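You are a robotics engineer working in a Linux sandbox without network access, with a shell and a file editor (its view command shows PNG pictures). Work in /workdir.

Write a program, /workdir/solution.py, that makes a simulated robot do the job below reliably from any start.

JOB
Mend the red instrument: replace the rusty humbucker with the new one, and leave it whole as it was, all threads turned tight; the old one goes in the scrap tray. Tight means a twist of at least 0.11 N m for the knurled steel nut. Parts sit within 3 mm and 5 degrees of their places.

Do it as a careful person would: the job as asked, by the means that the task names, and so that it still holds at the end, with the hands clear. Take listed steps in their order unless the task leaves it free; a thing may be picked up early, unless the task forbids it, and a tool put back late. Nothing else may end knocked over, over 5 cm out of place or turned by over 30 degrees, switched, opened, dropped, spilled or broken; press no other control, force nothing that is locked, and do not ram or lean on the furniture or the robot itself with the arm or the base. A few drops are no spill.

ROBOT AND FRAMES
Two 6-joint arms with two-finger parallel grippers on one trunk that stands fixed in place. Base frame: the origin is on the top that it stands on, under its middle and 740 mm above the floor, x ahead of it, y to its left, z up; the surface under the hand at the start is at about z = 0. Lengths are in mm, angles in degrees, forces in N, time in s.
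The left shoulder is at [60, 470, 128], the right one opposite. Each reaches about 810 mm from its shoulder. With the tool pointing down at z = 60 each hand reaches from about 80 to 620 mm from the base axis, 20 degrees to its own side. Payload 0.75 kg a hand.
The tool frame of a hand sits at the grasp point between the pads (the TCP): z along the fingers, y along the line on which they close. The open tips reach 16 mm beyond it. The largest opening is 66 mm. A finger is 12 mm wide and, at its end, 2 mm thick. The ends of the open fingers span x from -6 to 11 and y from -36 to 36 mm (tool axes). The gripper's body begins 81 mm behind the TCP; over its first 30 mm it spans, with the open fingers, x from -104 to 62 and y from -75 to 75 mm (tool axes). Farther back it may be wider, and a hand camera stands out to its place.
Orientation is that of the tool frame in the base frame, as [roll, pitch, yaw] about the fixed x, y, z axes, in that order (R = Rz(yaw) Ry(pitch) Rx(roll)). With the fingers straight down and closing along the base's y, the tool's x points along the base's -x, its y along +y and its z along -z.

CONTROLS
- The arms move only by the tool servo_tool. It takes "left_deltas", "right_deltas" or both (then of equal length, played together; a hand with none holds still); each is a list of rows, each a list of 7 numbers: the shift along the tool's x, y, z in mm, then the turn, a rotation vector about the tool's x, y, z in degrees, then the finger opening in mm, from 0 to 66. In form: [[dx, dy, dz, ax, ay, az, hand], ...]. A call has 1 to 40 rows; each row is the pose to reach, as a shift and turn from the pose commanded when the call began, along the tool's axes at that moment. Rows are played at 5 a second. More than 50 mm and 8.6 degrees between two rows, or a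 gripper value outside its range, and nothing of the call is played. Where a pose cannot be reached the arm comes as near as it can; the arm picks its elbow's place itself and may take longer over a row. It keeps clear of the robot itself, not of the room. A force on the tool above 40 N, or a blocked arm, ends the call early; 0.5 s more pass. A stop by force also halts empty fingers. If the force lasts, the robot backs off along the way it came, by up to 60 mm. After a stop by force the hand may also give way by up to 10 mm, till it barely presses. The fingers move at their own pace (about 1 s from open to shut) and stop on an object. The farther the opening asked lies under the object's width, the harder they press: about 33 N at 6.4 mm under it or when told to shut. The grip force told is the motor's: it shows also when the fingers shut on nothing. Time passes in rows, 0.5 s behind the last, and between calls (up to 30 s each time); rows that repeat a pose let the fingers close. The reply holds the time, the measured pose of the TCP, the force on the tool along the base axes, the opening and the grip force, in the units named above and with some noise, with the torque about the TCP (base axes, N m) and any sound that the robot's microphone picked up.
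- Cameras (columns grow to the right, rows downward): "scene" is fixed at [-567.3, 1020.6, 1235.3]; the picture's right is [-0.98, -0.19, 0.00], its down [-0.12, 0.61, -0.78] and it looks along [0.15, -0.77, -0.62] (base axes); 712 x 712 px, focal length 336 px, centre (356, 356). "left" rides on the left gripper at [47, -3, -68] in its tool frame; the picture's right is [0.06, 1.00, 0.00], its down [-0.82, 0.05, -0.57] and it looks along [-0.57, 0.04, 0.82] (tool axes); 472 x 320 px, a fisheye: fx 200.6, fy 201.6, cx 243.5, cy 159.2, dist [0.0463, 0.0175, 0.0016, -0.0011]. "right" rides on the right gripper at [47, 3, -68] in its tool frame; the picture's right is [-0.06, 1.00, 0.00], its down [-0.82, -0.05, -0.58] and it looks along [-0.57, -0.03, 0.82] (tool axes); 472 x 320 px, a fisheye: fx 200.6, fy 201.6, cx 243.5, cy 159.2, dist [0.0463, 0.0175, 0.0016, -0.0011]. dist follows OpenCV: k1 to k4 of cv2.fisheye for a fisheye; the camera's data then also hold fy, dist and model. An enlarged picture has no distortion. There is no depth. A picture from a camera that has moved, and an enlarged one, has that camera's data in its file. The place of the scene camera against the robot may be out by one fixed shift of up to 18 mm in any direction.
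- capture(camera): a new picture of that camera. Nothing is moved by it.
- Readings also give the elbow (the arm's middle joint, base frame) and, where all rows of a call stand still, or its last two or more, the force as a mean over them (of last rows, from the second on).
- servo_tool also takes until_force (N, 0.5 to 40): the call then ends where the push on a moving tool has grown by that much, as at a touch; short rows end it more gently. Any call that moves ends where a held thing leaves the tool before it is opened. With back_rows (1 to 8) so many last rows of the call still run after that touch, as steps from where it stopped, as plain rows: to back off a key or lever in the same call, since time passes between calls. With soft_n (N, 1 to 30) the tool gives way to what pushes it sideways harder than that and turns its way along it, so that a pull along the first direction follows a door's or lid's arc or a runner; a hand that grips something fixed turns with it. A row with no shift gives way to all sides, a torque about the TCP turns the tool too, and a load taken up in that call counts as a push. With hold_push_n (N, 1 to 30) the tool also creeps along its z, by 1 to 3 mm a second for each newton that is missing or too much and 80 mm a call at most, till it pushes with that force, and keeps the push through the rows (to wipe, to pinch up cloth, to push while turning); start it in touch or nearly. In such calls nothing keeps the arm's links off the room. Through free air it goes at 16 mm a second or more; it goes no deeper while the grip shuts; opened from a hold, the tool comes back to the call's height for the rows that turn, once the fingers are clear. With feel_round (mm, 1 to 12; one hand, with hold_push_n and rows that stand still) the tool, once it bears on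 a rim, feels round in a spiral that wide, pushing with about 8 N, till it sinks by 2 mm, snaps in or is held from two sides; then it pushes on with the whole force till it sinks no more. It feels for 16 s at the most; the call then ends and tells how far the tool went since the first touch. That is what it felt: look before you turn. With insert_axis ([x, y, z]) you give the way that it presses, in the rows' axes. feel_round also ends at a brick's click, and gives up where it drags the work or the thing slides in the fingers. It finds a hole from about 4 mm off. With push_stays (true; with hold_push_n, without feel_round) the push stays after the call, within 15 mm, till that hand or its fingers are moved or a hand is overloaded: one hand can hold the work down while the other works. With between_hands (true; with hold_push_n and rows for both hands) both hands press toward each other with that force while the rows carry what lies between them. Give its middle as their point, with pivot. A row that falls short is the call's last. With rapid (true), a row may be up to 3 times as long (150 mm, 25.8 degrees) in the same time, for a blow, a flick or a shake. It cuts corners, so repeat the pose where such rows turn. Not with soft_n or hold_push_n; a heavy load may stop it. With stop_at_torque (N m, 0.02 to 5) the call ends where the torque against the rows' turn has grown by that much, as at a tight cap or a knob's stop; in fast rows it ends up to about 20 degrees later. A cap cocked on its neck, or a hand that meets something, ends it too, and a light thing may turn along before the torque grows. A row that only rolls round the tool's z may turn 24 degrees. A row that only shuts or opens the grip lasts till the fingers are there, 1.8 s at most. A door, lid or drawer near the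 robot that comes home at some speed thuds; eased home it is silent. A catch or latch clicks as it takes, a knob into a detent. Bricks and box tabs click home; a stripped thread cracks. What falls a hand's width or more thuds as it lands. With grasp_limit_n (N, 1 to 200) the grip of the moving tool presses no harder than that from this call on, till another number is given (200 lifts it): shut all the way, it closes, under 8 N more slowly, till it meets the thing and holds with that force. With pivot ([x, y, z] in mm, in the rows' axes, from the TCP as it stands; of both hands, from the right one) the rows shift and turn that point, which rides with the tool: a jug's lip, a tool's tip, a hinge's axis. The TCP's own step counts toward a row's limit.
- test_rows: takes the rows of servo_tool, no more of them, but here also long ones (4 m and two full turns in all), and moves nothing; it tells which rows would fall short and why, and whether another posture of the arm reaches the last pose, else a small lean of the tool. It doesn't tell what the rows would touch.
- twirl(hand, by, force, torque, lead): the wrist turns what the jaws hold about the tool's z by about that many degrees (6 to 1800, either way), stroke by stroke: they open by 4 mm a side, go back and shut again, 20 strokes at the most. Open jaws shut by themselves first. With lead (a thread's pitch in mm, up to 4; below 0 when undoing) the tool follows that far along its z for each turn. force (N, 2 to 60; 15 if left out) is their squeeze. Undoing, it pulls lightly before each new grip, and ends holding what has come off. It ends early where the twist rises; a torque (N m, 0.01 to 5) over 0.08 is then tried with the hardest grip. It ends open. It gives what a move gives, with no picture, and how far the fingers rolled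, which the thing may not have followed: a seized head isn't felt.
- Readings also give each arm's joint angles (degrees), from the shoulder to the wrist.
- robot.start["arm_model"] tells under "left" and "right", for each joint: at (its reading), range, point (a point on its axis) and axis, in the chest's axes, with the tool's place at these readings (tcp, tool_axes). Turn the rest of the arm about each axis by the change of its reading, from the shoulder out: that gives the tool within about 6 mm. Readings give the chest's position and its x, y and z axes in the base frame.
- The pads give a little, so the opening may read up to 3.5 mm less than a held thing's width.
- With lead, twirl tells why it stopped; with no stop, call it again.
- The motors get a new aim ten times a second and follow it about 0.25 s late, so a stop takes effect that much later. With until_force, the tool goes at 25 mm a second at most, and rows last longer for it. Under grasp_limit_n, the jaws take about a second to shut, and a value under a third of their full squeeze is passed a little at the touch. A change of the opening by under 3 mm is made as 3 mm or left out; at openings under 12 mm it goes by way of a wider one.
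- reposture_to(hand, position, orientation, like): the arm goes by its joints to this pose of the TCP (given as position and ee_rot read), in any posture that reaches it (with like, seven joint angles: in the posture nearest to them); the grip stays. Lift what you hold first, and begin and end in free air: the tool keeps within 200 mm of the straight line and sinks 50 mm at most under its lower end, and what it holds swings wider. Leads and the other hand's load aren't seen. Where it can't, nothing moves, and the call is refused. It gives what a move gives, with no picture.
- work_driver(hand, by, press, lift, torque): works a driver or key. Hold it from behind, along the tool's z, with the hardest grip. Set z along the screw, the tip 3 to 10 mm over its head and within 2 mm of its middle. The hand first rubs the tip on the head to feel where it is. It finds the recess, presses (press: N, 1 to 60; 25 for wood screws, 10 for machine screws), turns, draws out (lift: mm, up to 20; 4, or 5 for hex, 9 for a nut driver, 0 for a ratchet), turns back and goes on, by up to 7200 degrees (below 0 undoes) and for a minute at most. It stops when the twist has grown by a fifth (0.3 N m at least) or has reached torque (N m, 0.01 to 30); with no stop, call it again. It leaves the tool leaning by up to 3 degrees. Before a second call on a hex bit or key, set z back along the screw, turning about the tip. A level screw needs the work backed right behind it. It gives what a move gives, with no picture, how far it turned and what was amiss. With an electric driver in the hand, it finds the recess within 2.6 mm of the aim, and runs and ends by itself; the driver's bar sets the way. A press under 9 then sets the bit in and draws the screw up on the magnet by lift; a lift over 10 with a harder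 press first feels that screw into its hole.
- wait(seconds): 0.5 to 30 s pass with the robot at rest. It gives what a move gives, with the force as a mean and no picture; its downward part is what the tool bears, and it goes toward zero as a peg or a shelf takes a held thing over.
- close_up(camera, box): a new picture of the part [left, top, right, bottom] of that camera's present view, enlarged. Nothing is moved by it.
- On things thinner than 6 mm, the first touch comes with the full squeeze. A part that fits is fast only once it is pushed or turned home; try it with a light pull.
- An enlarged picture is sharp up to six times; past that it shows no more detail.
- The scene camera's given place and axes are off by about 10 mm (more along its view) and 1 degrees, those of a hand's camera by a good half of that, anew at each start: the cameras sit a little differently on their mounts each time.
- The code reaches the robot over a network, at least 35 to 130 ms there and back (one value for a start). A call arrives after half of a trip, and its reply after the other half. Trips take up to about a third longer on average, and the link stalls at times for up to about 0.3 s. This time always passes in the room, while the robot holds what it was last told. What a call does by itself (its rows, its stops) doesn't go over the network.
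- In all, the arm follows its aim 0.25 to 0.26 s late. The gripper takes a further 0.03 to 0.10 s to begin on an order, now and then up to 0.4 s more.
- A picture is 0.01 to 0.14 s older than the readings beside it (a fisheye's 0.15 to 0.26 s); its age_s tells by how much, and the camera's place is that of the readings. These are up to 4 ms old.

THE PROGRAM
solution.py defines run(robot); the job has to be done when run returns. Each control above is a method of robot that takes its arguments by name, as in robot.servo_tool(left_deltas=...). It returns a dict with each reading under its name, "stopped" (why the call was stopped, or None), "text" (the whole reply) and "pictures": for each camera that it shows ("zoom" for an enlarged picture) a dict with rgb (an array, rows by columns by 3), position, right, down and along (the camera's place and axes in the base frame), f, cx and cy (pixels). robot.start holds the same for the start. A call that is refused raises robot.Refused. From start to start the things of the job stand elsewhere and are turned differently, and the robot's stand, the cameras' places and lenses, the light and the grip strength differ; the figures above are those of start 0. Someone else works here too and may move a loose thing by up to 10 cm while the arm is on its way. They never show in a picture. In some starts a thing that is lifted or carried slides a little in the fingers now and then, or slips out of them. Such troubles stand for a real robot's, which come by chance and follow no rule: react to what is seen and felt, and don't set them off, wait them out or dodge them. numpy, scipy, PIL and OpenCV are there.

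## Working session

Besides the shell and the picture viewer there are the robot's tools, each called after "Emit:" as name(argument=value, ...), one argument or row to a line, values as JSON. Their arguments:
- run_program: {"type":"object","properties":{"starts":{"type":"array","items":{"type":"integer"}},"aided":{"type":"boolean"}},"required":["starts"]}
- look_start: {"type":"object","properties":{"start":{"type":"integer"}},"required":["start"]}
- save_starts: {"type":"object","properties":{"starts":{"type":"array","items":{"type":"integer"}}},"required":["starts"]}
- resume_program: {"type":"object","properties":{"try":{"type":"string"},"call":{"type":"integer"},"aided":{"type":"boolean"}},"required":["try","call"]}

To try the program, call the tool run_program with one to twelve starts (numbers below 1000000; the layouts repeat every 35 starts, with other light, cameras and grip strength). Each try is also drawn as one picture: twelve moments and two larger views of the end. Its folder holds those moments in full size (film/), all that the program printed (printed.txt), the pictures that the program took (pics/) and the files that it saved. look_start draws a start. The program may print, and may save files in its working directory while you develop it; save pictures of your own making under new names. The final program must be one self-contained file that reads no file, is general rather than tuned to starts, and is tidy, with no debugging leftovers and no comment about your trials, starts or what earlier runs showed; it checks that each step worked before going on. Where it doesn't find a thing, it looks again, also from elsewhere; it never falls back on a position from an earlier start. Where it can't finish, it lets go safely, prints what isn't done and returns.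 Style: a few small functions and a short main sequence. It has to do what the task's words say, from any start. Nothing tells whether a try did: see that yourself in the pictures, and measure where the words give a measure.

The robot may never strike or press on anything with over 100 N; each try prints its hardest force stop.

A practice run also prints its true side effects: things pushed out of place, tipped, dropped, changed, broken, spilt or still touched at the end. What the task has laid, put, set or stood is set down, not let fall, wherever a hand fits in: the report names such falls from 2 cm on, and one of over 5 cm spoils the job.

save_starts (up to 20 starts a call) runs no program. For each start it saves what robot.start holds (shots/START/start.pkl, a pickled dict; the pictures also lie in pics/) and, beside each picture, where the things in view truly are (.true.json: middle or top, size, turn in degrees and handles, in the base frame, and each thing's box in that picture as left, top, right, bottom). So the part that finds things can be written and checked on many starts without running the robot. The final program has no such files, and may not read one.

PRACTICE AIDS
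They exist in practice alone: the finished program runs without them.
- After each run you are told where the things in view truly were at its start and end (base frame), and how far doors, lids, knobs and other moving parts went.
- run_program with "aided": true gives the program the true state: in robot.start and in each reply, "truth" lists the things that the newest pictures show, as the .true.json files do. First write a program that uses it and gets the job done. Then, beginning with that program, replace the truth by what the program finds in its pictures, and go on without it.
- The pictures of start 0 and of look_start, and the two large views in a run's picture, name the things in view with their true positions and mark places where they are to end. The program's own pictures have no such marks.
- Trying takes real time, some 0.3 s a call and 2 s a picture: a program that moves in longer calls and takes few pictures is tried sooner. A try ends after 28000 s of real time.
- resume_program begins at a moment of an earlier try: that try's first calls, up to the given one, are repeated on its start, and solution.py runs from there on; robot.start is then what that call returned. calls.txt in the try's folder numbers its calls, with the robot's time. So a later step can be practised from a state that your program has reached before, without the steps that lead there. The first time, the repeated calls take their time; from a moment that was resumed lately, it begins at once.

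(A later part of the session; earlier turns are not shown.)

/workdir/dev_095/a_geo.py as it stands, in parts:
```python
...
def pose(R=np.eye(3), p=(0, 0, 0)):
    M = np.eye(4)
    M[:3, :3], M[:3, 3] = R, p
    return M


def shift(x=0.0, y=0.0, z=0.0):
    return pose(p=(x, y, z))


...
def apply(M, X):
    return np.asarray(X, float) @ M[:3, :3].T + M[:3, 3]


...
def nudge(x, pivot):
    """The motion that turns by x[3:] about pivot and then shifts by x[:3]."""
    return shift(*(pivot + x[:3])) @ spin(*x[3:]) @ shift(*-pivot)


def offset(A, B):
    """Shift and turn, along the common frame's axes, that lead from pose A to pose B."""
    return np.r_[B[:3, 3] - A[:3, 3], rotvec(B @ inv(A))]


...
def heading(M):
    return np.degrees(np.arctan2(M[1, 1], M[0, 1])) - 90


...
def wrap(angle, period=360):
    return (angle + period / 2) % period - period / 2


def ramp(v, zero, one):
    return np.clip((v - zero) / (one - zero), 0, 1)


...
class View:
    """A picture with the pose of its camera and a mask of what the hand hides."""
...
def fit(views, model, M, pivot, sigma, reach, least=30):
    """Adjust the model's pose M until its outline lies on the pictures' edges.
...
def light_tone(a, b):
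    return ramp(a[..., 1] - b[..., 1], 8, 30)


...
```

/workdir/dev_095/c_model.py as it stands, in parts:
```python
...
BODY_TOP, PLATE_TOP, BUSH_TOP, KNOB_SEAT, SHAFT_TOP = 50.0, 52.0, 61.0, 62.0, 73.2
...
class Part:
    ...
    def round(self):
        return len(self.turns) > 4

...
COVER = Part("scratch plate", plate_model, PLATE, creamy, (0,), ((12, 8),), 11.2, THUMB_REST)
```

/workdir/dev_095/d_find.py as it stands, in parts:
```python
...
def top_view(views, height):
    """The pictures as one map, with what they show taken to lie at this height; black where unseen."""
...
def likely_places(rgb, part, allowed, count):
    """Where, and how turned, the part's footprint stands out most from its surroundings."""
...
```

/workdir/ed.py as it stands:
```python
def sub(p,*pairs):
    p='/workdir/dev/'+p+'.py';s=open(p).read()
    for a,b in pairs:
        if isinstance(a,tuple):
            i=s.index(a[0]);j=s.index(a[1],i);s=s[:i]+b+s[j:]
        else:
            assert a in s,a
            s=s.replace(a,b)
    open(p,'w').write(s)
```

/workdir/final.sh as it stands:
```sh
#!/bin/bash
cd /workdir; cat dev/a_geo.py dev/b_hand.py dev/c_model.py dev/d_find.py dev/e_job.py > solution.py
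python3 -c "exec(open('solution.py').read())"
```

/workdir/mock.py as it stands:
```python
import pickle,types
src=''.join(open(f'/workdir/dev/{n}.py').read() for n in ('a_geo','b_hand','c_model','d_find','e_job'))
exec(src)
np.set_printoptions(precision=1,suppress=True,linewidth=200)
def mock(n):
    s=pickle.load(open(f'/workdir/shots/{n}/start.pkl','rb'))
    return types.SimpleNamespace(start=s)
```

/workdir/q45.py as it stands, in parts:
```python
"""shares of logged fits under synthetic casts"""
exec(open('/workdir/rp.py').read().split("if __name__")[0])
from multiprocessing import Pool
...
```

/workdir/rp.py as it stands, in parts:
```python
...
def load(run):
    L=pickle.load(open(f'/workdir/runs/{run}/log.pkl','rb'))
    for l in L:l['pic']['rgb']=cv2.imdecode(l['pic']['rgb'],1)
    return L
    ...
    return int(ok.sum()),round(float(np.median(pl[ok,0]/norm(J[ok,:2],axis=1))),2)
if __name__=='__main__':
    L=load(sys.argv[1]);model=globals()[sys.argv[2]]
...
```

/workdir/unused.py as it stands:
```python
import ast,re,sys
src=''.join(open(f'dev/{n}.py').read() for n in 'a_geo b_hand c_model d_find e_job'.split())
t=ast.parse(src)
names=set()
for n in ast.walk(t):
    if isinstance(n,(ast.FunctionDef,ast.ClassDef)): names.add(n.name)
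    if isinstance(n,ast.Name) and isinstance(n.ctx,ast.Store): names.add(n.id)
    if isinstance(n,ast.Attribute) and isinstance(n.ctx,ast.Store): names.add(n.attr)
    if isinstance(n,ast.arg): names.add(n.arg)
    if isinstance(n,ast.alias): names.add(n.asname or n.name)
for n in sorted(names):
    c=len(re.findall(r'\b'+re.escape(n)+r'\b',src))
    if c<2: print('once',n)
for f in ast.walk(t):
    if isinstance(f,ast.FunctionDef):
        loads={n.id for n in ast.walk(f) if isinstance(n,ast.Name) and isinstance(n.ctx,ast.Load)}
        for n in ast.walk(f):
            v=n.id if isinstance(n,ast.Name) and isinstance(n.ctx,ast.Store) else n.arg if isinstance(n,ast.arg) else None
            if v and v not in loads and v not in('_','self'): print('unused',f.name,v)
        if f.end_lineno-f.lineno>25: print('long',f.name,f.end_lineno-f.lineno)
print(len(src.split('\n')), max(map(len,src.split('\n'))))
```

```bash
cd /workdir && export OMP_NUM_THREADS=1 && cat > q46.py <<'EOF'
"""first look-around: is the instrument found, under synthetic casts"""
exec(open('/workdir/rp.py').read().split("if __name__")[0])
from multiprocessing import Pool
S=pickle.load(open('q41.pkl','rb'))
exec(sys.argv[1])
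CAST=eval(sys.argv[2]); STEP=int(sys.argv[3])
def views(d):
    out=[]
    for k in d['V'][:2]:
        v=View(dict(k['pic'],rgb=cv2.imdecode(k['pic']['rgb'],1)),k['camera']);v.hidden=np.unpackbits(k['hidden'])[:v.hidden.size].reshape(v.hidden.shape)
        v.rgb=(v.rgb*np.exp(np.array([CAST[0],0,CAST[1]])+CAST[2])).clip(0,255).astype(np.float32);out.append(v)
    return out
def job(s):
    d=S[s];G=d['G'] if d['G'] is not None else shift(366,-13,0)
    V=views(d);out=[]
    pivot=(V[0].camera@shift(0,0,80))[:3,3]
    for M in likely_places(top_view(V,PLATE_TOP),replace(COVER,likeness=globals().get('like',COVER.likeness)),1,2):
        b=fit(V,closed_model,M,pivot,np.r_[[10]*3,[4.4]*3],82,least=110)
        P=pose(p=pivot);size=norm(offset(P,M@inv(b.pose)@P))
        ok=b.share>=.68 and b.evidence>=3+size/6
        right=norm((M-G)[:2,3])<60 and abs(wrap(heading(M)-heading(G)))<35
        out.append((bool(ok),bool(right),round(float(b.share),2)))
        if ok:break
    return s,out
R=Pool(2).map(job,list(S)[::STEP]+(['236'] if STEP>1 else []))
good=[r for r in R if r[1] and r[1][-1][:2]==(True,True)]
print(len(good),'of',len(R),'shares',np.percentile([r[1][-1][2] for r in good],[0,10,50]),'wrong-place max share',max([0]+[o[2] for r in R for o in r[1] if not o[1]]))
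print([r for r in R if r not in good][:8])
EOF
NEW='
def creamy(c):
    r, g, b = np.moveaxis(c + 1, -1, 0)
    return ramp(g / r, 0.68, 0.76) * ramp(g, 60, 90) * ramp(g / b, 0.86, 0.93)
def silver_tone(a, b):
    return light_tone(a, b) * ramp(a[..., 1] / (a[..., 0] + 1), 0.66, 0.76)
def like(rgb): return creamy(rgb)*ramp(rgb[...,1],120,200)
'
time python3 q46.py "" "(0,0,0)" 1 2>&1 | cut -c1-600; python3 q46.py "$NEW" "(0,0,0)" 1 2>&1 | cut -c1-600
```

```text
134 of 135 shares [0.82 0.92 0.96] wrong-place max share 0.16
[('236', [(False, False, 0.0), (False, False, 0.16)])]
135 of 135 shares [0.85 0.95 0.99] wrong-place max share 0.27
[]
real	1m8.576s
user	2m11.707s
sys	0m2.575s
```

```bash
cd /workdir && export OMP_NUM_THREADS=1 && NEW='
def creamy(c):
    r, g, b = np.moveaxis(c + 1, -1, 0)
    return ramp(g / r, 0.68, 0.76) * ramp(g, 60, 90) * ramp(g / b, 0.86, 0.93)
def silver_tone(a, b):
    return light_tone(a, b) * ramp(a[..., 1] / (a[..., 0] + 1), 0.66, 0.76)
def like(rgb): return creamy(rgb)*ramp(rgb[...,1],120,200)
'
for C in "(.17,-.1,0)" "(.15,-.1,.2)" "(-.15,.1,-.2)" "(.1,.1,0)"; do echo $C; python3 q46.py "$NEW" "$C" 3 2>&1 | cut -c1-500; done; grep -n "creamy" dev/*.py | grep -v "^dev/t" | cut -c1-160
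```

```text
(.17,-.1,0)
46 of 46 shares [0.81 0.9  0.96] wrong-place max share 0
[]
(.15,-.1,.2)
46 of 46 shares [0.85 0.89 0.96] wrong-place max share 0
[]
(-.15,.1,-.2)
46 of 46 shares [0.86 0.89 0.99] wrong-place max share 0
[]
(.1,.1,0)
46 of 46 shares [0.86 0.89 0.97] wrong-place max share 0
[]
dev/a_geo.py:304:def creamy(c):
dev/a_geo.py:356:    return creamy(a) * (0.3 + 0.7 * ramp(a[..., 1] - b[..., 1], 10, 40))
dev/c_model.py:215:COVER = Part("scratch plate", plate_model, PLATE, creamy, (0,), ((12, 8),), 11.2, THUMB_REST)
```

```bash
cd /workdir && export OMP_NUM_THREADS=1 && cat > q47.py <<'EOF'
"""pose differences between old and new tones"""
exec(open('/workdir/rp.py').read().split("if __name__")[0])
from multiprocessing import Pool
import glob,os
OLD=(creamy,silver_tone)
def creamy2(c):
    r, g, b = np.moveaxis(c + 1, -1, 0)
    return ramp(g / r, 0.68, 0.76) * ramp(g, 60, 90) * ramp(g / b, 0.86, 0.93)
def silver2(a, b):
    return light_tone(a, b) * ramp(a[..., 1] / (a[..., 0] + 1), 0.66, 0.76)
def job(run):
    global creamy,silver_tone
    L=pickle.load(open(f'{run}/log.pkl','rb'));R=[];n={}
    rng=np.random.default_rng(1)
    for i,l in enumerate(L):
        if l['fits'] and len(l['fits'])<3 and l['fits'][-1]['share']>.62:
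            f=l['fits'][-1];key=(f['name'],l['side']);n[key]=n.get(key,0)+1
            if f['name'] not in('closed_model','open_model','plate_model','body_model') or n[key]>3 and n[key]%10:continue
            v=View(dict(l['pic'],rgb=cv2.imdecode(l['pic']['rgb'],1)),f['camera']);v.hidden=np.unpackbits(l['fits'][0]['hidden'])[:v.hidden.size].reshape(v.hidden.shape)
            piv=apply(f['M'],(-60,0,55));M0=nudge(rng.normal(size=6)*(2,2,2,1,1,1),piv)@f['M'];o=[]
            for creamy,silver_tone in (OLD,(creamy2,silver2)):
                m=fit([v],globals()[f['name']],M0,piv,(4,4,4,2,2,2),40)
                o.append(m)
            c=shift(-60,0,55)
            R.append((key,norm(offset(o[0].pose@c,o[1].pose@c)[:3]),norm(offset(f['M']@c,o[0].pose@c)[:3]),norm(offset(f['M']@c,o[1].pose@c)[:3]),o[0].share,o[1].share))
    return R
runs=[r for p in('083','086') for r in sorted(glob.glob(f'runs/{p}_start*')) if os.path.exists(r+'/log.pkl') and os.path.getsize(r+'/log.pkl')<2e8][:20]
R=sum(Pool(2).map(job,runs,1),[])
for key in sorted({r[0] for r in R}):
    a=np.array([r[1:] for r in R if r[0]==key]);print(key,len(a),'med',np.median(a,0).round(2),'p90',np.percentile(a,90,axis=0).round(2)[:3],'max',a.max(0).round(2)[:3])
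EOF
time python3 q47.py 2>&1 | cut -c1-220
```

```text
('closed_model', 'left') 220 med [0.   0.27 0.27 1.   1.  ] p90 [0.02 0.98 0.98] max [0.18 6.55 6.55]
('closed_model', 'right') 67 med [0.06 0.93 1.76 0.92 1.  ] p90 [2.92 2.28 4.07] max [3.63 3.88 4.53]
('open_model', 'left') 2 med [0.   0.76 0.76 0.68 0.68] p90 [0.01 1.26 1.26] max [0.01 1.38 1.38]
('open_model', 'right') 77 med [0.   0.27 0.27 0.87 0.88] p90 [0.09 0.9  1.04] max [2.8  3.99 3.98]
('plate_model', 'left') 39 med [0.   0.03 0.03 0.92 0.92] p90 [0.01 0.13 0.11] max [0.02 0.18 0.18]
('plate_model', 'right') 59 med [0.   0.02 0.02 0.98 0.98] p90 [0.   0.05 0.05] max [0.01 2.09 2.09]
real	0m15.865s
user	0m30.355s
sys	0m0.587s
```

```bash
cd /workdir && cat > e_tmp.py <<'EOF'
from ed import sub
sub('a_geo',
 ("""    return ramp(g / r, 0.8, 0.88) * ramp(g, 60, 90) * ramp(g / b, 0.9, 0.96)
""","""    return ramp(g / r, 0.68, 0.76) * ramp(g, 60, 90) * ramp(g / b, 0.86, 0.93)


def pale(c):
    return creamy(c) * ramp(c[..., 1], 120, 200)
"""),
 ("ramp(a[..., 1] / (a[..., 0] + 1), 0.8, 0.9)","ramp(a[..., 1] / (a[..., 0] + 1), 0.66, 0.76)"))
sub('c_model',("PLATE, creamy, (0,)","PLATE, pale, (0,)"))
EOF
PYTHONPATH=. python3 e_tmp.py && ./final.sh && python3 unused.py; awk 'length>120' solution.py | wc -l; wc -l solution.py; cp -r dev dev_097; cp solution.py solution_097.py
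```

```text
long fit 27
unused any_tone b
unused fingers_model eye
unused plate_model view
unused body_model eye
unused body_model view
unused posts_model eye
unused posts_model view
unused new_model view
unused rusty_model view
unused nut_model view
unused knob_model view
unused tray_model view
long scrap_rusty 26
1793 120
0
1792 solution.py
```

Emit:
run_program(
  starts=[236,239,240,241,242,243,244,245,246,247,248,249],
)

```text
start 236: the program ran to its end; ended at 1660 s after 1372 calls; force stops 0; side effects: none; picture: runs/097_start236/film.png
truly, at the start (base frame, mm): new humbucker middle [131.0, -136.0, 14.0], turned -167.0 degrees; scratch plate middle [349.0, 17.0, 58.0], turned -90.0 degrees; knurled steel nut middle [277.0, 65.0, 56.0], turned -90.0 degrees; knurled steel nut middle [270.0, 15.0, 56.0], turned -90.0 degrees; knurled steel nut middle [266.0, -33.0, 56.0], turned -90.0 degrees; dome knob middle [277.0, 65.0, 71.0], turned -90.0 degrees; dome knob middle [270.0, 15.0, 71.0], turned -90.0 degrees; rusty humbucker middle [366.0, -13.0, 50.0], turned -90.0 degrees; scrap tray top [400.0, -354.0, 4.0], turned -57.0 degrees; scrap tray middle [400.0, -354.0, 15.0], turned -57.0 degrees; leaflet middle [620.0, -129.0, 133.0], turned -93.0 degrees; bass tuner middle [202.0, 325.0, 28.0], turned -92.0 degrees
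truly, at the end (base frame, mm): new humbucker middle [366.0, -13.0, 50.0], turned 90.0 degrees; scratch plate middle [349.0, 16.0, 58.0], turned -91.0 degrees; knurled steel nut middle [277.0, 65.0, 56.0], turned -82.0 degrees; knurled steel nut middle [270.0, 15.0, 56.0], turned -79.0 degrees; knurled steel nut middle [266.0, -33.0, 56.0], turned -87.0 degrees; dome knob middle [277.0, 65.0, 71.0], turned -61.0 degrees; dome knob middle [270.0, 15.0, 71.0], turned -86.0 degrees; rusty humbucker middle [383.0, -364.0, 18.0], turned -149.0 degrees; scrap tray top [400.0, -354.0, 4.0], turned -57.0 degrees; bass tuner middle [202.0, 325.0, 28.0], turned -92.0 degrees; scrap tray middle [400.0, -354.0, 15.0], turned -57.0 degrees; bass tuner middle [204.0, 440.0, 28.0], turned -88.0 degrees; leaflet middle [620.0, -129.0, 133.0], turned -93.0 degrees; bass neck middle [415.0, 566.0, 13.0], turned -90.0 degrees; bass tuner middle [201.0, 555.0, 28.0], turned -94.0 degrees; folded teal t-shirt middle [324.0, -648.0, 31.0], turned -89.0 degrees
Trying again: the knob slipped out of the fingers
The humbucker is replaced and the instrument is whole again.

start 239: the program ran to its end; ended at 1580 s after 1253 calls; force stops 0; side effects: none; picture: runs/097_start239/film.png
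truly, at the start (base frame, mm): new humbucker middle [157.0, -212.0, 14.0], turned -102.0 degrees; scratch plate middle [349.0, 17.0, 58.0], turned -90.0 degrees; knurled steel nut middle [277.0, 65.0, 56.0], turned -90.0 degrees; knurled steel nut middle [266.0, -33.0, 56.0], turned -90.0 degrees; dome knob middle [277.0, 65.0, 71.0], turned -90.0 degrees; dome knob middle [270.0, 15.0, 71.0], turned -90.0 degrees; rusty humbucker middle [366.0, -13.0, 50.0], turned -90.0 degrees; scrap tray top [371.0, -356.0, 4.0], turned -75.0 degrees; scrap tray middle [371.0, -356.0, 15.0], turned -75.0 degrees; leaflet middle [611.0, -205.0, 133.0], turned -86.0 degrees; bass tuner middle [202.0, 325.0, 28.0], turned -92.0 degrees
truly, at the end (base frame, mm): new humbucker middle [366.0, -13.0, 50.0], turned -90.0 degrees; scratch plate middle [349.0, 16.0, 58.0], turned -90.0 degrees; knurled steel nut middle [277.0, 65.0, 56.0], turned -96.0 degrees; knurled steel nut middle [270.0, 15.0, 56.0], turned -149.0 degrees; knurled steel nut middle [266.0, -33.0, 56.0], turned -126.0 degrees; dome knob middle [277.0, 65.0, 71.0], turned -92.0 degrees; dome knob middle [270.0, 15.0, 71.0], turned -92.0 degrees; rusty humbucker middle [358.0, -363.0, 18.0], turned -166.0 degrees; scrap tray top [371.0, -356.0, 4.0], turned -75.0 degrees; scrap tray middle [371.0, -356.0, 15.0], turned -75.0 degrees; bass tuner middle [202.0, 325.0, 28.0], turned -92.0 degrees; bass tuner middle [204.0, 440.0, 28.0], turned -88.0 degrees; leaflet middle [611.0, -205.0, 133.0], turned -86.0 degrees; bass neck middle [415.0, 566.0, 13.0], turned -90.0 degrees; bass tuner middle [201.0, 555.0, 28.0], turned -94.0 degrees; folded teal t-shirt middle [324.0, -648.0, 31.0], turned -89.0 degrees
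The humbucker is replaced and the instrument is whole again.

start 240: the program ran to its end; ended at 1581 s after 1222 calls; force stops 0; side effects: none; picture: runs/097_start240/film.png
truly, at the start (base frame, mm): new humbucker middle [202.0, -308.0, 14.0], turned 12.0 degrees; scratch plate middle [349.0, 17.0, 58.0], turned -90.0 degrees; knurled steel nut middle [266.0, -33.0, 56.0], turned -90.0 degrees; dome knob middle [277.0, 65.0, 71.0], turned -90.0 degrees; dome knob middle [270.0, 15.0, 71.0], turned -90.0 degrees; rusty humbucker middle [366.0, -13.0, 50.0], turned -90.0 degrees; scrap tray top [408.0, -399.0, 4.0], turned -91.0 degrees; scrap tray middle [408.0, -399.0, 15.0], turned -91.0 degrees; leaflet middle [601.0, -167.0, 133.0], turned -88.0 degrees; folded teal t-shirt middle [324.0, -648.0, 31.0], turned -89.0 degrees; folded teal t-shirt middle [327.0, -644.0, 10.0], turned -91.0 degrees; bass tuner middle [202.0, 325.0, 28.0], turned -92.0 degrees
truly, at the end (base frame, mm): new humbucker middle [366.0, -13.0, 50.0], turned 90.0 degrees; scratch plate middle [350.0, 16.0, 58.0], turned -90.0 degrees; knurled steel nut middle [277.0, 65.0, 56.0], turned -108.0 degrees; knurled steel nut middle [270.0, 15.0, 56.0], turned -148.0 degrees; knurled steel nut middle [266.0, -33.0, 56.0], turned -89.0 degrees; dome knob middle [277.0, 65.0, 71.0], turned -89.0 degrees; dome knob middle [270.0, 15.0, 71.0], turned -85.0 degrees; rusty humbucker middle [396.0, -405.0, 18.0], turned 179.0 degrees; scrap tray top [408.0, -399.0, 4.0], turned -91.0 degrees; bass tuner middle [202.0, 325.0, 28.0], turned -92.0 degrees; scrap tray middle [408.0, -399.0, 15.0], turned -91.0 degrees; bass tuner middle [204.0, 440.0, 28.0], turned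 -88.0 degrees; leaflet middle [601.0, -167.0, 133.0], turned -88.0 degrees; bass neck middle [415.0, 566.0, 13.0], turned -90.0 degrees; bass tuner middle [201.0, 555.0, 28.0], turned -94.0 degrees; folded teal t-shirt middle [324.0, -648.0, 31.0], turned -89.0 degrees
The humbucker is replaced and the instrument is whole again.

start 241: the program ran to its end; ended at 1510 s after 1252 calls; force stops 0; side effects: none; picture: runs/097_start241/film.png
truly, at the start (base frame, mm): new humbucker middle [137.0, -188.0, 14.0], turned 26.0 degrees; scratch plate middle [349.0, -33.0, 58.0], turned -90.0 degrees; knurled steel nut middle [277.0, 15.0, 56.0], turned -90.0 degrees; knurled steel nut middle [270.0, -35.0, 56.0], turned -90.0 degrees; knurled steel nut middle [266.0, -83.0, 56.0], turned -90.0 degrees; dome knob middle [277.0, 15.0, 71.0], turned -90.0 degrees; dome knob middle [270.0, -35.0, 71.0], turned -90.0 degrees; rusty humbucker middle [366.0, -63.0, 50.0], turned -90.0 degrees; scrap tray top [287.0, -438.0, 4.0], turned 53.0 degrees; bass neck middle [415.0, 516.0, 13.0], turned -90.0 degrees; scrap tray middle [287.0, -438.0, 15.0], turned 53.0 degrees; bass tuner middle [201.0, 505.0, 28.0], turned -94.0 degrees; bass tuner middle [204.0, 390.0, 28.0], turned -88.0 degrees; bass tuner middle [204.0, 620.0, 28.0], turned -87.0 degrees; leaflet middle [605.0, 707.0, 133.0], turned -90.0 degrees; bass tuner middle [202.0, 275.0, 28.0], turned -92.0 degrees
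truly, at the end (base frame, mm): new humbucker middle [366.0, -63.0, 50.0], turned 90.0 degrees; scratch plate middle [349.0, -34.0, 58.0], turned -90.0 degrees; knurled steel nut middle [277.0, 15.0, 56.0], turned -92.0 degrees; knurled steel nut middle [270.0, -35.0, 56.0], turned -119.0 degrees; knurled steel nut middle [266.0, -83.0, 56.0], turned 125.0 degrees; dome knob middle [277.0, 15.0, 71.0], turned -95.0 degrees; dome knob middle [270.0, -35.0, 71.0], turned -34.0 degrees; rusty humbucker middle [279.0, -427.0, 18.0], turned 144.0 degrees; scrap tray top [287.0, -438.0, 4.0], turned 53.0 degrees; bass tuner middle [202.0, 275.0, 28.0], turned -92.0 degrees; scrap tray middle [287.0, -438.0, 15.0], turned 53.0 degrees; bass tuner middle [204.0, 390.0, 28.0], turned -88.0 degrees; bass neck middle [415.0, 516.0, 13.0], turned -90.0 degrees; bass tuner middle [201.0, 505.0, 28.0], turned -94.0 degrees; leaflet middle [608.0, -117.0, 133.0], turned -85.0 degrees; bass tuner middle [204.0, 620.0, 28.0], turned -87.0 degrees
The humbucker is replaced and the instrument is whole again.

start 242: the program ran to its end; ended at 1480 s after 1187 calls; force stops 0; side effects: none; picture: runs/097_start242/film.png
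truly, at the start (base frame, mm): new humbucker middle [168.0, -298.0, 14.0], turned -105.0 degrees; scratch plate middle [349.0, 17.0, 58.0], turned -90.0 degrees; knurled steel nut middle [277.0, 65.0, 56.0], turned -90.0 degrees; knurled steel nut middle [270.0, 15.0, 56.0], turned -90.0 degrees; knurled steel nut middle [266.0, -33.0, 56.0], turned -90.0 degrees; dome knob middle [277.0, 65.0, 71.0], turned -90.0 degrees; dome knob middle [270.0, 15.0, 71.0], turned -90.0 degrees; rusty humbucker middle [366.0, -13.0, 50.0], turned -90.0 degrees; scrap tray top [412.0, -388.0, 4.0], turned -86.0 degrees; scrap tray middle [412.0, -388.0, 15.0], turned -86.0 degrees; leaflet middle [597.0, -81.0, 133.0], turned -89.0 degrees; bass tuner middle [202.0, 325.0, 28.0], turned -92.0 degrees; folded teal t-shirt middle [324.0, -648.0, 31.0], turned -89.0 degrees; folded teal t-shirt middle [327.0, -644.0, 10.0], turned -91.0 degrees
truly, at the end (base frame, mm): new humbucker middle [366.0, -13.0, 50.0], turned -90.0 degrees; scratch plate middle [350.0, 16.0, 58.0], turned -90.0 degrees; knurled steel nut middle [277.0, 65.0, 56.0], turned -94.0 degrees; knurled steel nut middle [270.0, 15.0, 56.0], turned -109.0 degrees; knurled steel nut middle [266.0, -33.0, 56.0], turned -108.0 degrees; dome knob middle [277.0, 65.0, 71.0], turned -91.0 degrees; dome knob middle [270.0, 15.0, 71.0], turned -34.0 degrees; rusty humbucker middle [402.0, -385.0, 18.0], turned -176.0 degrees; scrap tray top [412.0, -388.0, 4.0], turned -86.0 degrees; bass tuner middle [202.0, 325.0, 28.0], turned -92.0 degrees; scrap tray middle [412.0, -388.0, 15.0], turned -86.0 degrees; bass tuner middle [204.0, 440.0, 28.0], turned -88.0 degrees; bass neck middle [415.0, 566.0, 13.0], turned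 -90.0 degrees; leaflet middle [597.0, -81.0, 133.0], turned -89.0 degrees; bass tuner middle [201.0, 555.0, 28.0], turned -94.0 degrees; folded teal t-shirt middle [324.0, -648.0, 31.0], turned -89.0 degrees
The humbucker is replaced and the instrument is whole again.

start 243: the program ran to its end; ended at 1497 s after 1245 calls; force stops 0; side effects: none; picture: runs/097_start243/film.png
truly, at the start (base frame, mm): new humbucker middle [181.0, -46.0, 14.0], turned -38.0 degrees; scratch plate middle [349.0, 17.0, 58.0], turned -90.0 degrees; knurled steel nut middle [277.0, 65.0, 56.0], turned -90.0 degrees; knurled steel nut middle [270.0, 15.0, 56.0], turned -90.0 degrees; knurled steel nut middle [266.0, -33.0, 56.0], turned -90.0 degrees; dome knob middle [277.0, 65.0, 71.0], turned -90.0 degrees; dome knob middle [270.0, 15.0, 71.0], turned -90.0 degrees; rusty humbucker middle [366.0, -13.0, 50.0], turned -90.0 degrees; scrap tray top [275.0, -337.0, 4.0], turned -103.0 degrees; scrap tray middle [275.0, -337.0, 15.0], turned -103.0 degrees; leaflet middle [603.0, -131.0, 133.0], turned -89.0 degrees; bass tuner middle [202.0, 325.0, 28.0], turned -92.0 degrees; folded teal t-shirt middle [324.0, -648.0, 31.0], turned -89.0 degrees; folded teal t-shirt middle [327.0, -644.0, 10.0], turned -91.0 degrees
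truly, at the end (base frame, mm): new humbucker middle [366.0, -13.0, 50.0], turned -90.0 degrees; scratch plate middle [350.0, 17.0, 58.0], turned -90.0 degrees; knurled steel nut middle [277.0, 65.0, 56.0], turned -97.0 degrees; knurled steel nut middle [270.0, 15.0, 56.0], turned -90.0 degrees; knurled steel nut middle [266.0, -33.0, 56.0], turned -95.0 degrees; dome knob middle [277.0, 65.0, 71.0], turned -90.0 degrees; dome knob middle [270.0, 15.0, 71.0], turned -88.0 degrees; rusty humbucker middle [264.0, -341.0, 18.0], turned 166.0 degrees; scrap tray top [275.0, -337.0, 4.0], turned -103.0 degrees; scrap tray middle [275.0, -337.0, 15.0], turned -103.0 degrees; bass tuner middle [202.0, 325.0, 28.0], turned -92.0 degrees; bass tuner middle [204.0, 440.0, 28.0], turned -88.0 degrees; leaflet middle [603.0, -131.0, 133.0], turned -89.0 degrees; bass neck middle [415.0, 566.0, 13.0], turned -90.0 degrees; bass tuner middle [201.0, 555.0, 28.0], turned -94.0 degrees; folded teal t-shirt middle [324.0, -648.0, 31.0], turned -89.0 degrees
The humbucker is replaced and the instrument is whole again.

start 244: the program ran to its end; ended at 1514 s after 1243 calls; force stops 0; side effects: none; picture: runs/097_start244/film.png
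truly, at the start (base frame, mm): new humbucker middle [227.0, -301.0, 14.0], turned 134.0 degrees; scratch plate middle [349.0, 17.0, 58.0], turned -90.0 degrees; knurled steel nut middle [277.0, 65.0, 56.0], turned -90.0 degrees; knurled steel nut middle [270.0, 15.0, 56.0], turned -90.0 degrees; knurled steel nut middle [266.0, -33.0, 56.0], turned -90.0 degrees; dome knob middle [277.0, 65.0, 71.0], turned -90.0 degrees; dome knob middle [270.0, 15.0, 71.0], turned -90.0 degrees; rusty humbucker middle [366.0, -13.0, 50.0], turned -90.0 degrees; scrap tray top [410.0, -328.0, 4.0], turned -97.0 degrees; scrap tray middle [410.0, -328.0, 15.0], turned -97.0 degrees; leaflet middle [616.0, -139.0, 133.0], turned -87.0 degrees; folded teal t-shirt middle [324.0, -648.0, 31.0], turned -89.0 degrees; folded teal t-shirt middle [327.0, -644.0, 10.0], turned -91.0 degrees; bass tuner middle [202.0, 325.0, 28.0], turned -92.0 degrees
truly, at the end (base frame, mm): new humbucker middle [366.0, -13.0, 50.0], turned 89.0 degrees; scratch plate middle [349.0, 16.0, 58.0], turned -91.0 degrees; knurled steel nut middle [277.0, 65.0, 56.0], turned -104.0 degrees; knurled steel nut middle [270.0, 15.0, 56.0], turned -90.0 degrees; knurled steel nut middle [266.0, -33.0, 56.0], turned -106.0 degrees; dome knob middle [277.0, 65.0, 71.0], turned -85.0 degrees; dome knob middle [270.0, 15.0, 71.0], turned -87.0 degrees; rusty humbucker middle [397.0, -332.0, 18.0], turned 172.0 degrees; scrap tray top [410.0, -328.0, 4.0], turned -97.0 degrees; scrap tray middle [410.0, -328.0, 15.0], turned -97.0 degrees; bass tuner middle [202.0, 325.0, 28.0], turned -92.0 degrees; bass tuner middle [204.0, 440.0, 28.0], turned -88.0 degrees; bass neck middle [415.0, 566.0, 13.0], turned -90.0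 degrees; leaflet middle [616.0, -139.0, 133.0], turned -87.0 degrees; bass tuner middle [201.0, 555.0, 28.0], turned -94.0 degrees; folded teal t-shirt middle [324.0, -648.0, 31.0], turned -89.0 degrees
The humbucker is replaced and the instrument is whole again.

start 245: the program ran to its end; ended at 1444 s after 1211 calls; force stops 0; side effects: none; picture: runs/097_start245/film.png
truly, at the start (base frame, mm): new humbucker middle [169.0, -265.0, 14.0], turned 145.0 degrees; scratch plate middle [349.0, 17.0, 58.0], turned -90.0 degrees; knurled steel nut middle [277.0, 65.0, 56.0], turned -90.0 degrees; knurled steel nut middle [270.0, 15.0, 56.0], turned -90.0 degrees; knurled steel nut middle [266.0, -33.0, 56.0], turned -90.0 degrees; dome knob middle [277.0, 65.0, 71.0], turned -90.0 degrees; dome knob middle [270.0, 15.0, 71.0], turned -90.0 degrees; rusty humbucker middle [366.0, -13.0, 50.0], turned -90.0 degrees; scrap tray top [319.0, -349.0, 4.0], turned -81.0 degrees; scrap tray middle [319.0, -349.0, 15.0], turned -81.0 degrees; leaflet middle [616.0, -102.0, 133.0], turned -93.0 degrees; bass tuner middle [202.0, 325.0, 28.0], turned -92.0 degrees; folded teal t-shirt middle [324.0, -648.0, 31.0], turned -89.0 degrees; folded teal t-shirt middle [327.0, -644.0, 10.0], turned -91.0 degrees
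truly, at the end (base frame, mm): new humbucker middle [366.0, -13.0, 50.0], turned 90.0 degrees; scratch plate middle [349.0, 17.0, 58.0], turned -90.0 degrees; knurled steel nut middle [277.0, 65.0, 56.0], turned -60.0 degrees; knurled steel nut middle [270.0, 15.0, 56.0], turned -80.0 degrees; knurled steel nut middle [266.0, -33.0, 56.0], turned -97.0 degrees; dome knob middle [277.0, 65.0, 71.0], turned -99.0 degrees; dome knob middle [270.0, 15.0, 71.0], turned -92.0 degrees; rusty humbucker middle [306.0, -352.0, 18.0], turned -171.0 degrees; scrap tray top [319.0, -349.0, 4.0], turned -81.0 degrees; scrap tray middle [319.0, -349.0, 15.0], turned -81.0 degrees; bass tuner middle [202.0, 325.0, 28.0], turned -92.0 degrees; bass tuner middle [204.0, 440.0, 28.0], turned -88.0 degrees; bass neck middle [415.0, 566.0, 13.0], turned -90.0 degrees; leaflet middle [616.0, -102.0, 133.0], turned -93.0 degrees; bass tuner middle [201.0, 555.0, 28.0], turned -94.0 degrees; folded teal t-shirt middle [324.0, -648.0, 31.0], turned -89.0 degrees
Trying again: the nut is not where it was
The humbucker is replaced and the instrument is whole again.

start 246: the program ran to its end; ended at 1500 s after 1232 calls; force stops 0; side effects: none; picture: runs/097_start246/film.png
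truly, at the start (base frame, mm): new humbucker middle [253.0, -275.0, 14.0], turned 88.0 degrees; scratch plate middle [349.0, 17.0, 58.0], turned -90.0 degrees; knurled steel nut middle [277.0, 65.0, 56.0], turned -90.0 degrees; knurled steel nut middle [270.0, 15.0, 56.0], turned -90.0 degrees; knurled steel nut middle [266.0, -33.0, 56.0], turned -90.0 degrees; dome knob middle [277.0, 65.0, 71.0], turned -90.0 degrees; dome knob middle [270.0, 15.0, 71.0], turned -90.0 degrees; rusty humbucker middle [366.0, -13.0, 50.0], turned -90.0 degrees; scrap tray top [519.0, -424.0, 4.0], turned -85.0 degrees; scrap tray middle [519.0, -424.0, 15.0], turned -85.0 degrees; folded teal t-shirt middle [324.0, -648.0, 31.0], turned -89.0 degrees; folded teal t-shirt middle [327.0, -644.0, 10.0], turned -91.0 degrees; leaflet middle [623.0, -112.0, 133.0], turned -92.0 degrees; bass tuner middle [202.0, 325.0, 28.0], turned -92.0 degrees
truly, at the end (base frame, mm): new humbucker middle [366.0, -13.0, 50.0], turned 90.0 degrees; scratch plate middle [350.0, 16.0, 58.0], turned -90.0 degrees; knurled steel nut middle [277.0, 65.0, 56.0], turned -81.0 degrees; knurled steel nut middle [270.0, 15.0, 56.0], turned -97.0 degrees; knurled steel nut middle [266.0, -33.0, 56.0], turned -109.0 degrees; dome knob middle [277.0, 65.0, 71.0], turned -105.0 degrees; dome knob middle [270.0, 15.0, 71.0], turned 99.0 degrees; rusty humbucker middle [506.0, -425.0, 18.0], turned -175.0 degrees; scrap tray top [519.0, -424.0, 4.0], turned -85.0 degrees; bass tuner middle [202.0, 325.0, 28.0], turned -92.0 degrees; bass tuner middle [204.0, 440.0, 28.0], turned -88.0 degrees; scrap tray middle [519.0, -424.0, 15.0], turned -85.0 degrees; bass neck middle [415.0, 566.0, 13.0], turned -90.0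 degrees; leaflet middle [623.0, -112.0, 133.0], turned -92.0 degrees; bass tuner middle [201.0, 555.0, 28.0], turned -94.0 degrees; folded teal t-shirt middle [324.0, -648.0, 31.0], turned -89.0 degrees
Trying again: the knob slipped out of the fingers
The humbucker is replaced and the instrument is whole again.

start 247: the program ran to its end; ended at 1417 s after 1177 calls; force stops 0; side effects: none; picture: runs/097_start247/film.png
truly, at the start (base frame, mm): new humbucker middle [267.0, -391.0, 14.0], turned -76.0 degrees; scratch plate middle [349.0, 17.0, 58.0], turned -90.0 degrees; knurled steel nut middle [277.0, 65.0, 56.0], turned -90.0 degrees; knurled steel nut middle [270.0, 15.0, 56.0], turned -90.0 degrees; knurled steel nut middle [266.0, -33.0, 56.0], turned -90.0 degrees; dome knob middle [277.0, 65.0, 71.0], turned -90.0 degrees; dome knob middle [270.0, 15.0, 71.0], turned -90.0 degrees; rusty humbucker middle [366.0, -13.0, 50.0], turned -90.0 degrees; scrap tray top [433.0, -359.0, 4.0], turned -101.0 degrees; scrap tray middle [433.0, -359.0, 15.0], turned -101.0 degrees; leaflet middle [630.0, -209.0, 133.0], turned -90.0 degrees; folded teal t-shirt middle [324.0, -648.0, 31.0], turned -89.0 degrees; folded teal t-shirt middle [327.0, -644.0, 10.0], turned -91.0 degrees; bass tuner middle [202.0, 325.0, 28.0], turned -92.0 degrees
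truly, at the end (base frame, mm): new humbucker middle [366.0, -13.0, 50.0], turned -90.0 degrees; scratch plate middle [350.0, 16.0, 58.0], turned -90.0 degrees; knurled steel nut middle [277.0, 65.0, 56.0], turned -107.0 degrees; knurled steel nut middle [270.0, 15.0, 56.0], turned -103.0 degrees; knurled steel nut middle [266.0, -33.0, 56.0], turned -93.0 degrees; dome knob middle [277.0, 65.0, 71.0], turned -86.0 degrees; dome knob middle [270.0, 15.0, 71.0], turned -83.0 degrees; rusty humbucker middle [424.0, -355.0, 18.0], turned 170.0 degrees; scrap tray top [433.0, -359.0, 4.0], turned -101.0 degrees; bass tuner middle [202.0, 325.0, 28.0], turned -92.0 degrees; scrap tray middle [433.0, -359.0, 15.0], turned -101.0 degrees; bass tuner middle [204.0, 440.0, 28.0], turned -88.0 degrees; leaflet middle [630.0, -209.0, 133.0], turned -90.0 degrees; bass neck middle [415.0, 566.0, 13.0], turned -90.0 degrees; bass tuner middle [201.0, 555.0, 28.0], turned -94.0 degrees; folded teal t-shirt middle [324.0, -648.0, 31.0], turned -89.0 degrees
The humbucker is replaced and the instrument is whole again.

start 248: the program ran to its end; ended at 1556 s after 1311 calls; force stops 0; side effects: none; picture: runs/097_start248/film.png
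truly, at the start (base frame, mm): new humbucker middle [237.0, -276.0, 14.0], turned 84.0 degrees; scratch plate middle [349.0, 17.0, 58.0], turned -90.0 degrees; knurled steel nut middle [277.0, 65.0, 56.0], turned -90.0 degrees; knurled steel nut middle [270.0, 15.0, 56.0], turned -90.0 degrees; knurled steel nut middle [266.0, -33.0, 56.0], turned -90.0 degrees; dome knob middle [277.0, 65.0, 71.0], turned -90.0 degrees; dome knob middle [270.0, 15.0, 71.0], turned -90.0 degrees; rusty humbucker middle [366.0, -13.0, 50.0], turned -90.0 degrees; bass neck middle [415.0, 566.0, 13.0], turned -90.0 degrees; bass tuner middle [204.0, 440.0, 28.0], turned -88.0 degrees; scrap tray middle [375.0, -360.0, 15.0], turned -89.0 degrees; bass tuner middle [201.0, 555.0, 28.0], turned -94.0 degrees; bass tuner middle [202.0, 325.0, 28.0], turned -92.0 degrees; leaflet middle [620.0, -174.0, 133.0], turned -87.0 degrees; bass tuner middle [204.0, 670.0, 28.0], turned -87.0 degrees; leaflet middle [606.0, 757.0, 133.0], turned -90.0 degrees
truly, at the end (base frame, mm): new humbucker middle [367.0, -13.0, 50.0], turned 90.0 degrees; scratch plate middle [350.0, 16.0, 58.0], turned -90.0 degrees; knurled steel nut middle [277.0, 65.0, 56.0], turned 8.0 degrees; knurled steel nut middle [270.0, 15.0, 56.0], turned -83.0 degrees; knurled steel nut middle [266.0, -33.0, 56.0], turned -84.0 degrees; dome knob middle [277.0, 65.0, 71.0], turned -93.0 degrees; dome knob middle [270.0, 15.0, 71.0], turned -95.0 degrees; rusty humbucker middle [365.0, -361.0, 18.0], turned -180.0 degrees; scrap tray top [375.0, -360.0, 4.0], turned -89.0 degrees; scrap tray middle [375.0, -360.0, 15.0], turned -89.0 degrees; bass tuner middle [202.0, 325.0, 28.0], turned -92.0 degrees; bass tuner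 middle [204.0, 440.0, 28.0], turned -88.0 degrees; leaflet middle [620.0, -174.0, 133.0], turned -87.0 degrees; bass neck middle [415.0, 566.0, 13.0], turned -90.0 degrees; bass tuner middle [201.0, 555.0, 28.0], turned -94.0 degrees; folded teal t-shirt middle [324.0, -648.0, 31.0], turned -89.0 degrees
Trying again: the nut is not where it was
The humbucker is replaced and the instrument is whole again.

start 249: the program ran to its end; ended at 1537 s after 1213 calls; force stops 0; side effects: none; picture: runs/097_start249/film.png
truly, at the start (base frame, mm): new humbucker middle [174.0, -270.0, 14.0], turned -154.0 degrees; scratch plate middle [349.0, 17.0, 58.0], turned -90.0 degrees; knurled steel nut middle [277.0, 65.0, 56.0], turned -90.0 degrees; knurled steel nut middle [270.0, 15.0, 56.0], turned -90.0 degrees; knurled steel nut middle [266.0, -33.0, 56.0], turned -90.0 degrees; dome knob middle [277.0, 65.0, 71.0], turned -90.0 degrees; dome knob middle [270.0, 15.0, 71.0], turned -90.0 degrees; rusty humbucker middle [366.0, -13.0, 50.0], turned -90.0 degrees; scrap tray top [332.0, -386.0, 4.0], turned -172.0 degrees; bass neck middle [415.0, 566.0, 13.0], turned -90.0 degrees; scrap tray middle [332.0, -386.0, 15.0], turned -172.0 degrees; bass tuner middle [204.0, 440.0, 28.0], turned -88.0 degrees; bass tuner middle [201.0, 555.0, 28.0], turned -94.0 degrees; bass tuner middle [202.0, 325.0, 28.0], turned -92.0 degrees; bass tuner middle [204.0, 670.0, 28.0], turned -87.0 degrees; leaflet middle [605.0, 757.0, 133.0], turned -90.0 degrees
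truly, at the end (base frame, mm): new humbucker middle [366.0, -13.0, 50.0], turned -90.0 degrees; scratch plate middle [349.0, 16.0, 58.0], turned -90.0 degrees; knurled steel nut middle [277.0, 65.0, 56.0], turned -111.0 degrees; knurled steel nut middle [270.0, 15.0, 56.0], turned -155.0 degrees; knurled steel nut middle [266.0, -33.0, 56.0], turned -93.0 degrees; dome knob middle [277.0, 65.0, 71.0], turned -93.0 degrees; dome knob middle [270.0, 15.0, 71.0], turned -63.0 degrees; rusty humbucker middle [320.0, -387.0, 18.0], turned -172.0 degrees; scrap tray top [332.0, -386.0, 4.0], turned -172.0 degrees; scrap tray middle [332.0, -386.0, 15.0], turned -172.0 degrees; bass tuner middle [202.0, 325.0, 28.0], turned -92.0 degrees; bass tuner middle [204.0, 440.0, 28.0], turned -88.0 degrees; bass neck middle [415.0, 566.0, 13.0], turned -90.0 degrees; bass tuner middle [201.0, 555.0, 28.0], turned -94.0 degrees; leaflet middle [617.0, -40.0, 133.0], turned -93.0 degrees; folded teal t-shirt middle [324.0, -648.0, 31.0], turned -89.0 degrees
The humbucker is replaced and the instrument is whole again.
```

View /workdir/runs/097_start248/film.png

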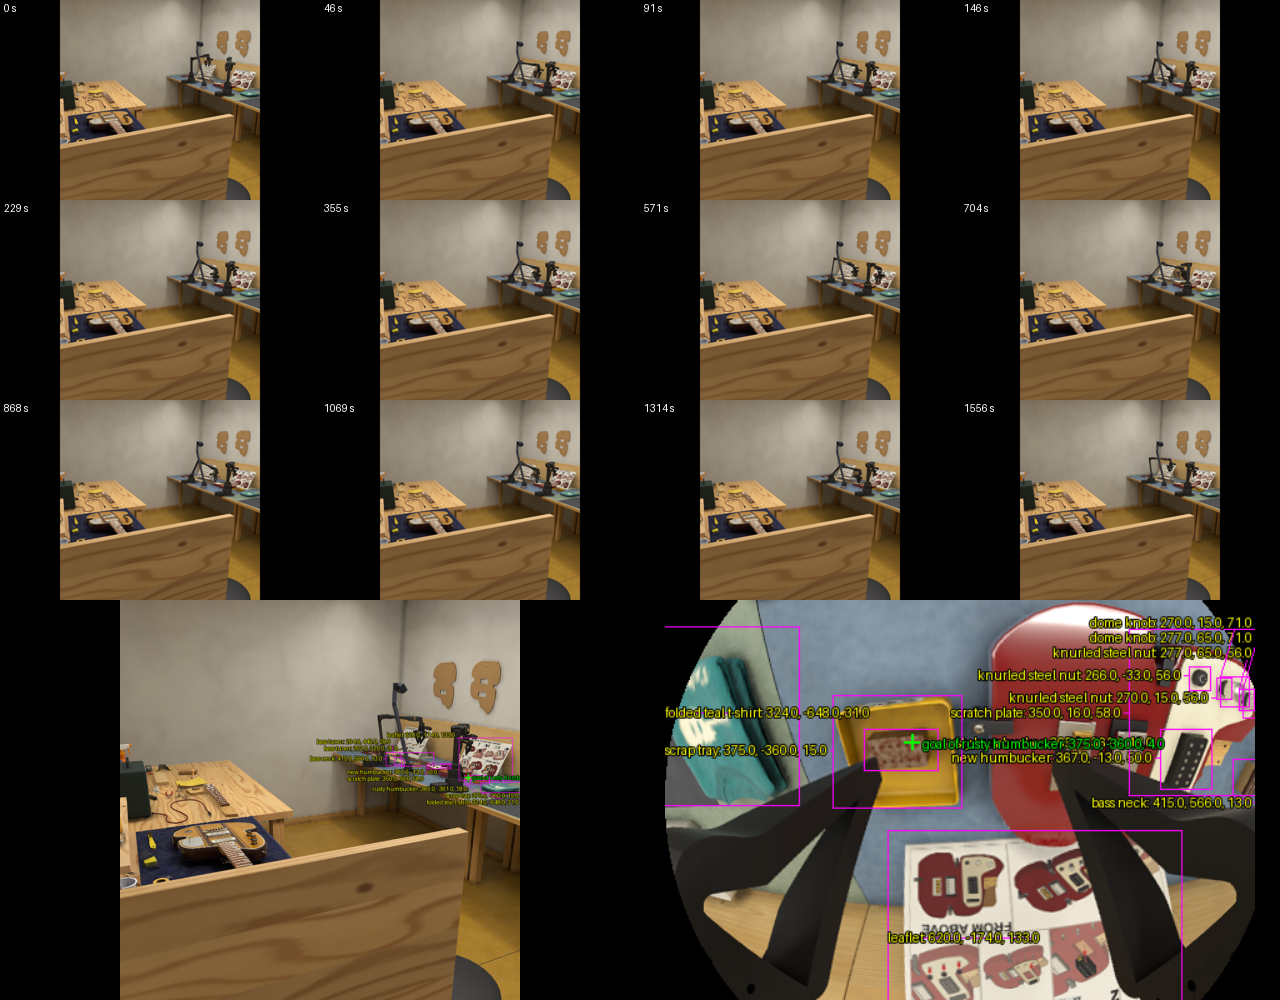

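```bash
cd /workdir; ls runs/097_start248 | head; sed -n 1,146p dev/z_debug.py | grep -n -i twist
```

```text
calls.txt
film
film.png
pics
printed.txt
solution.py
```

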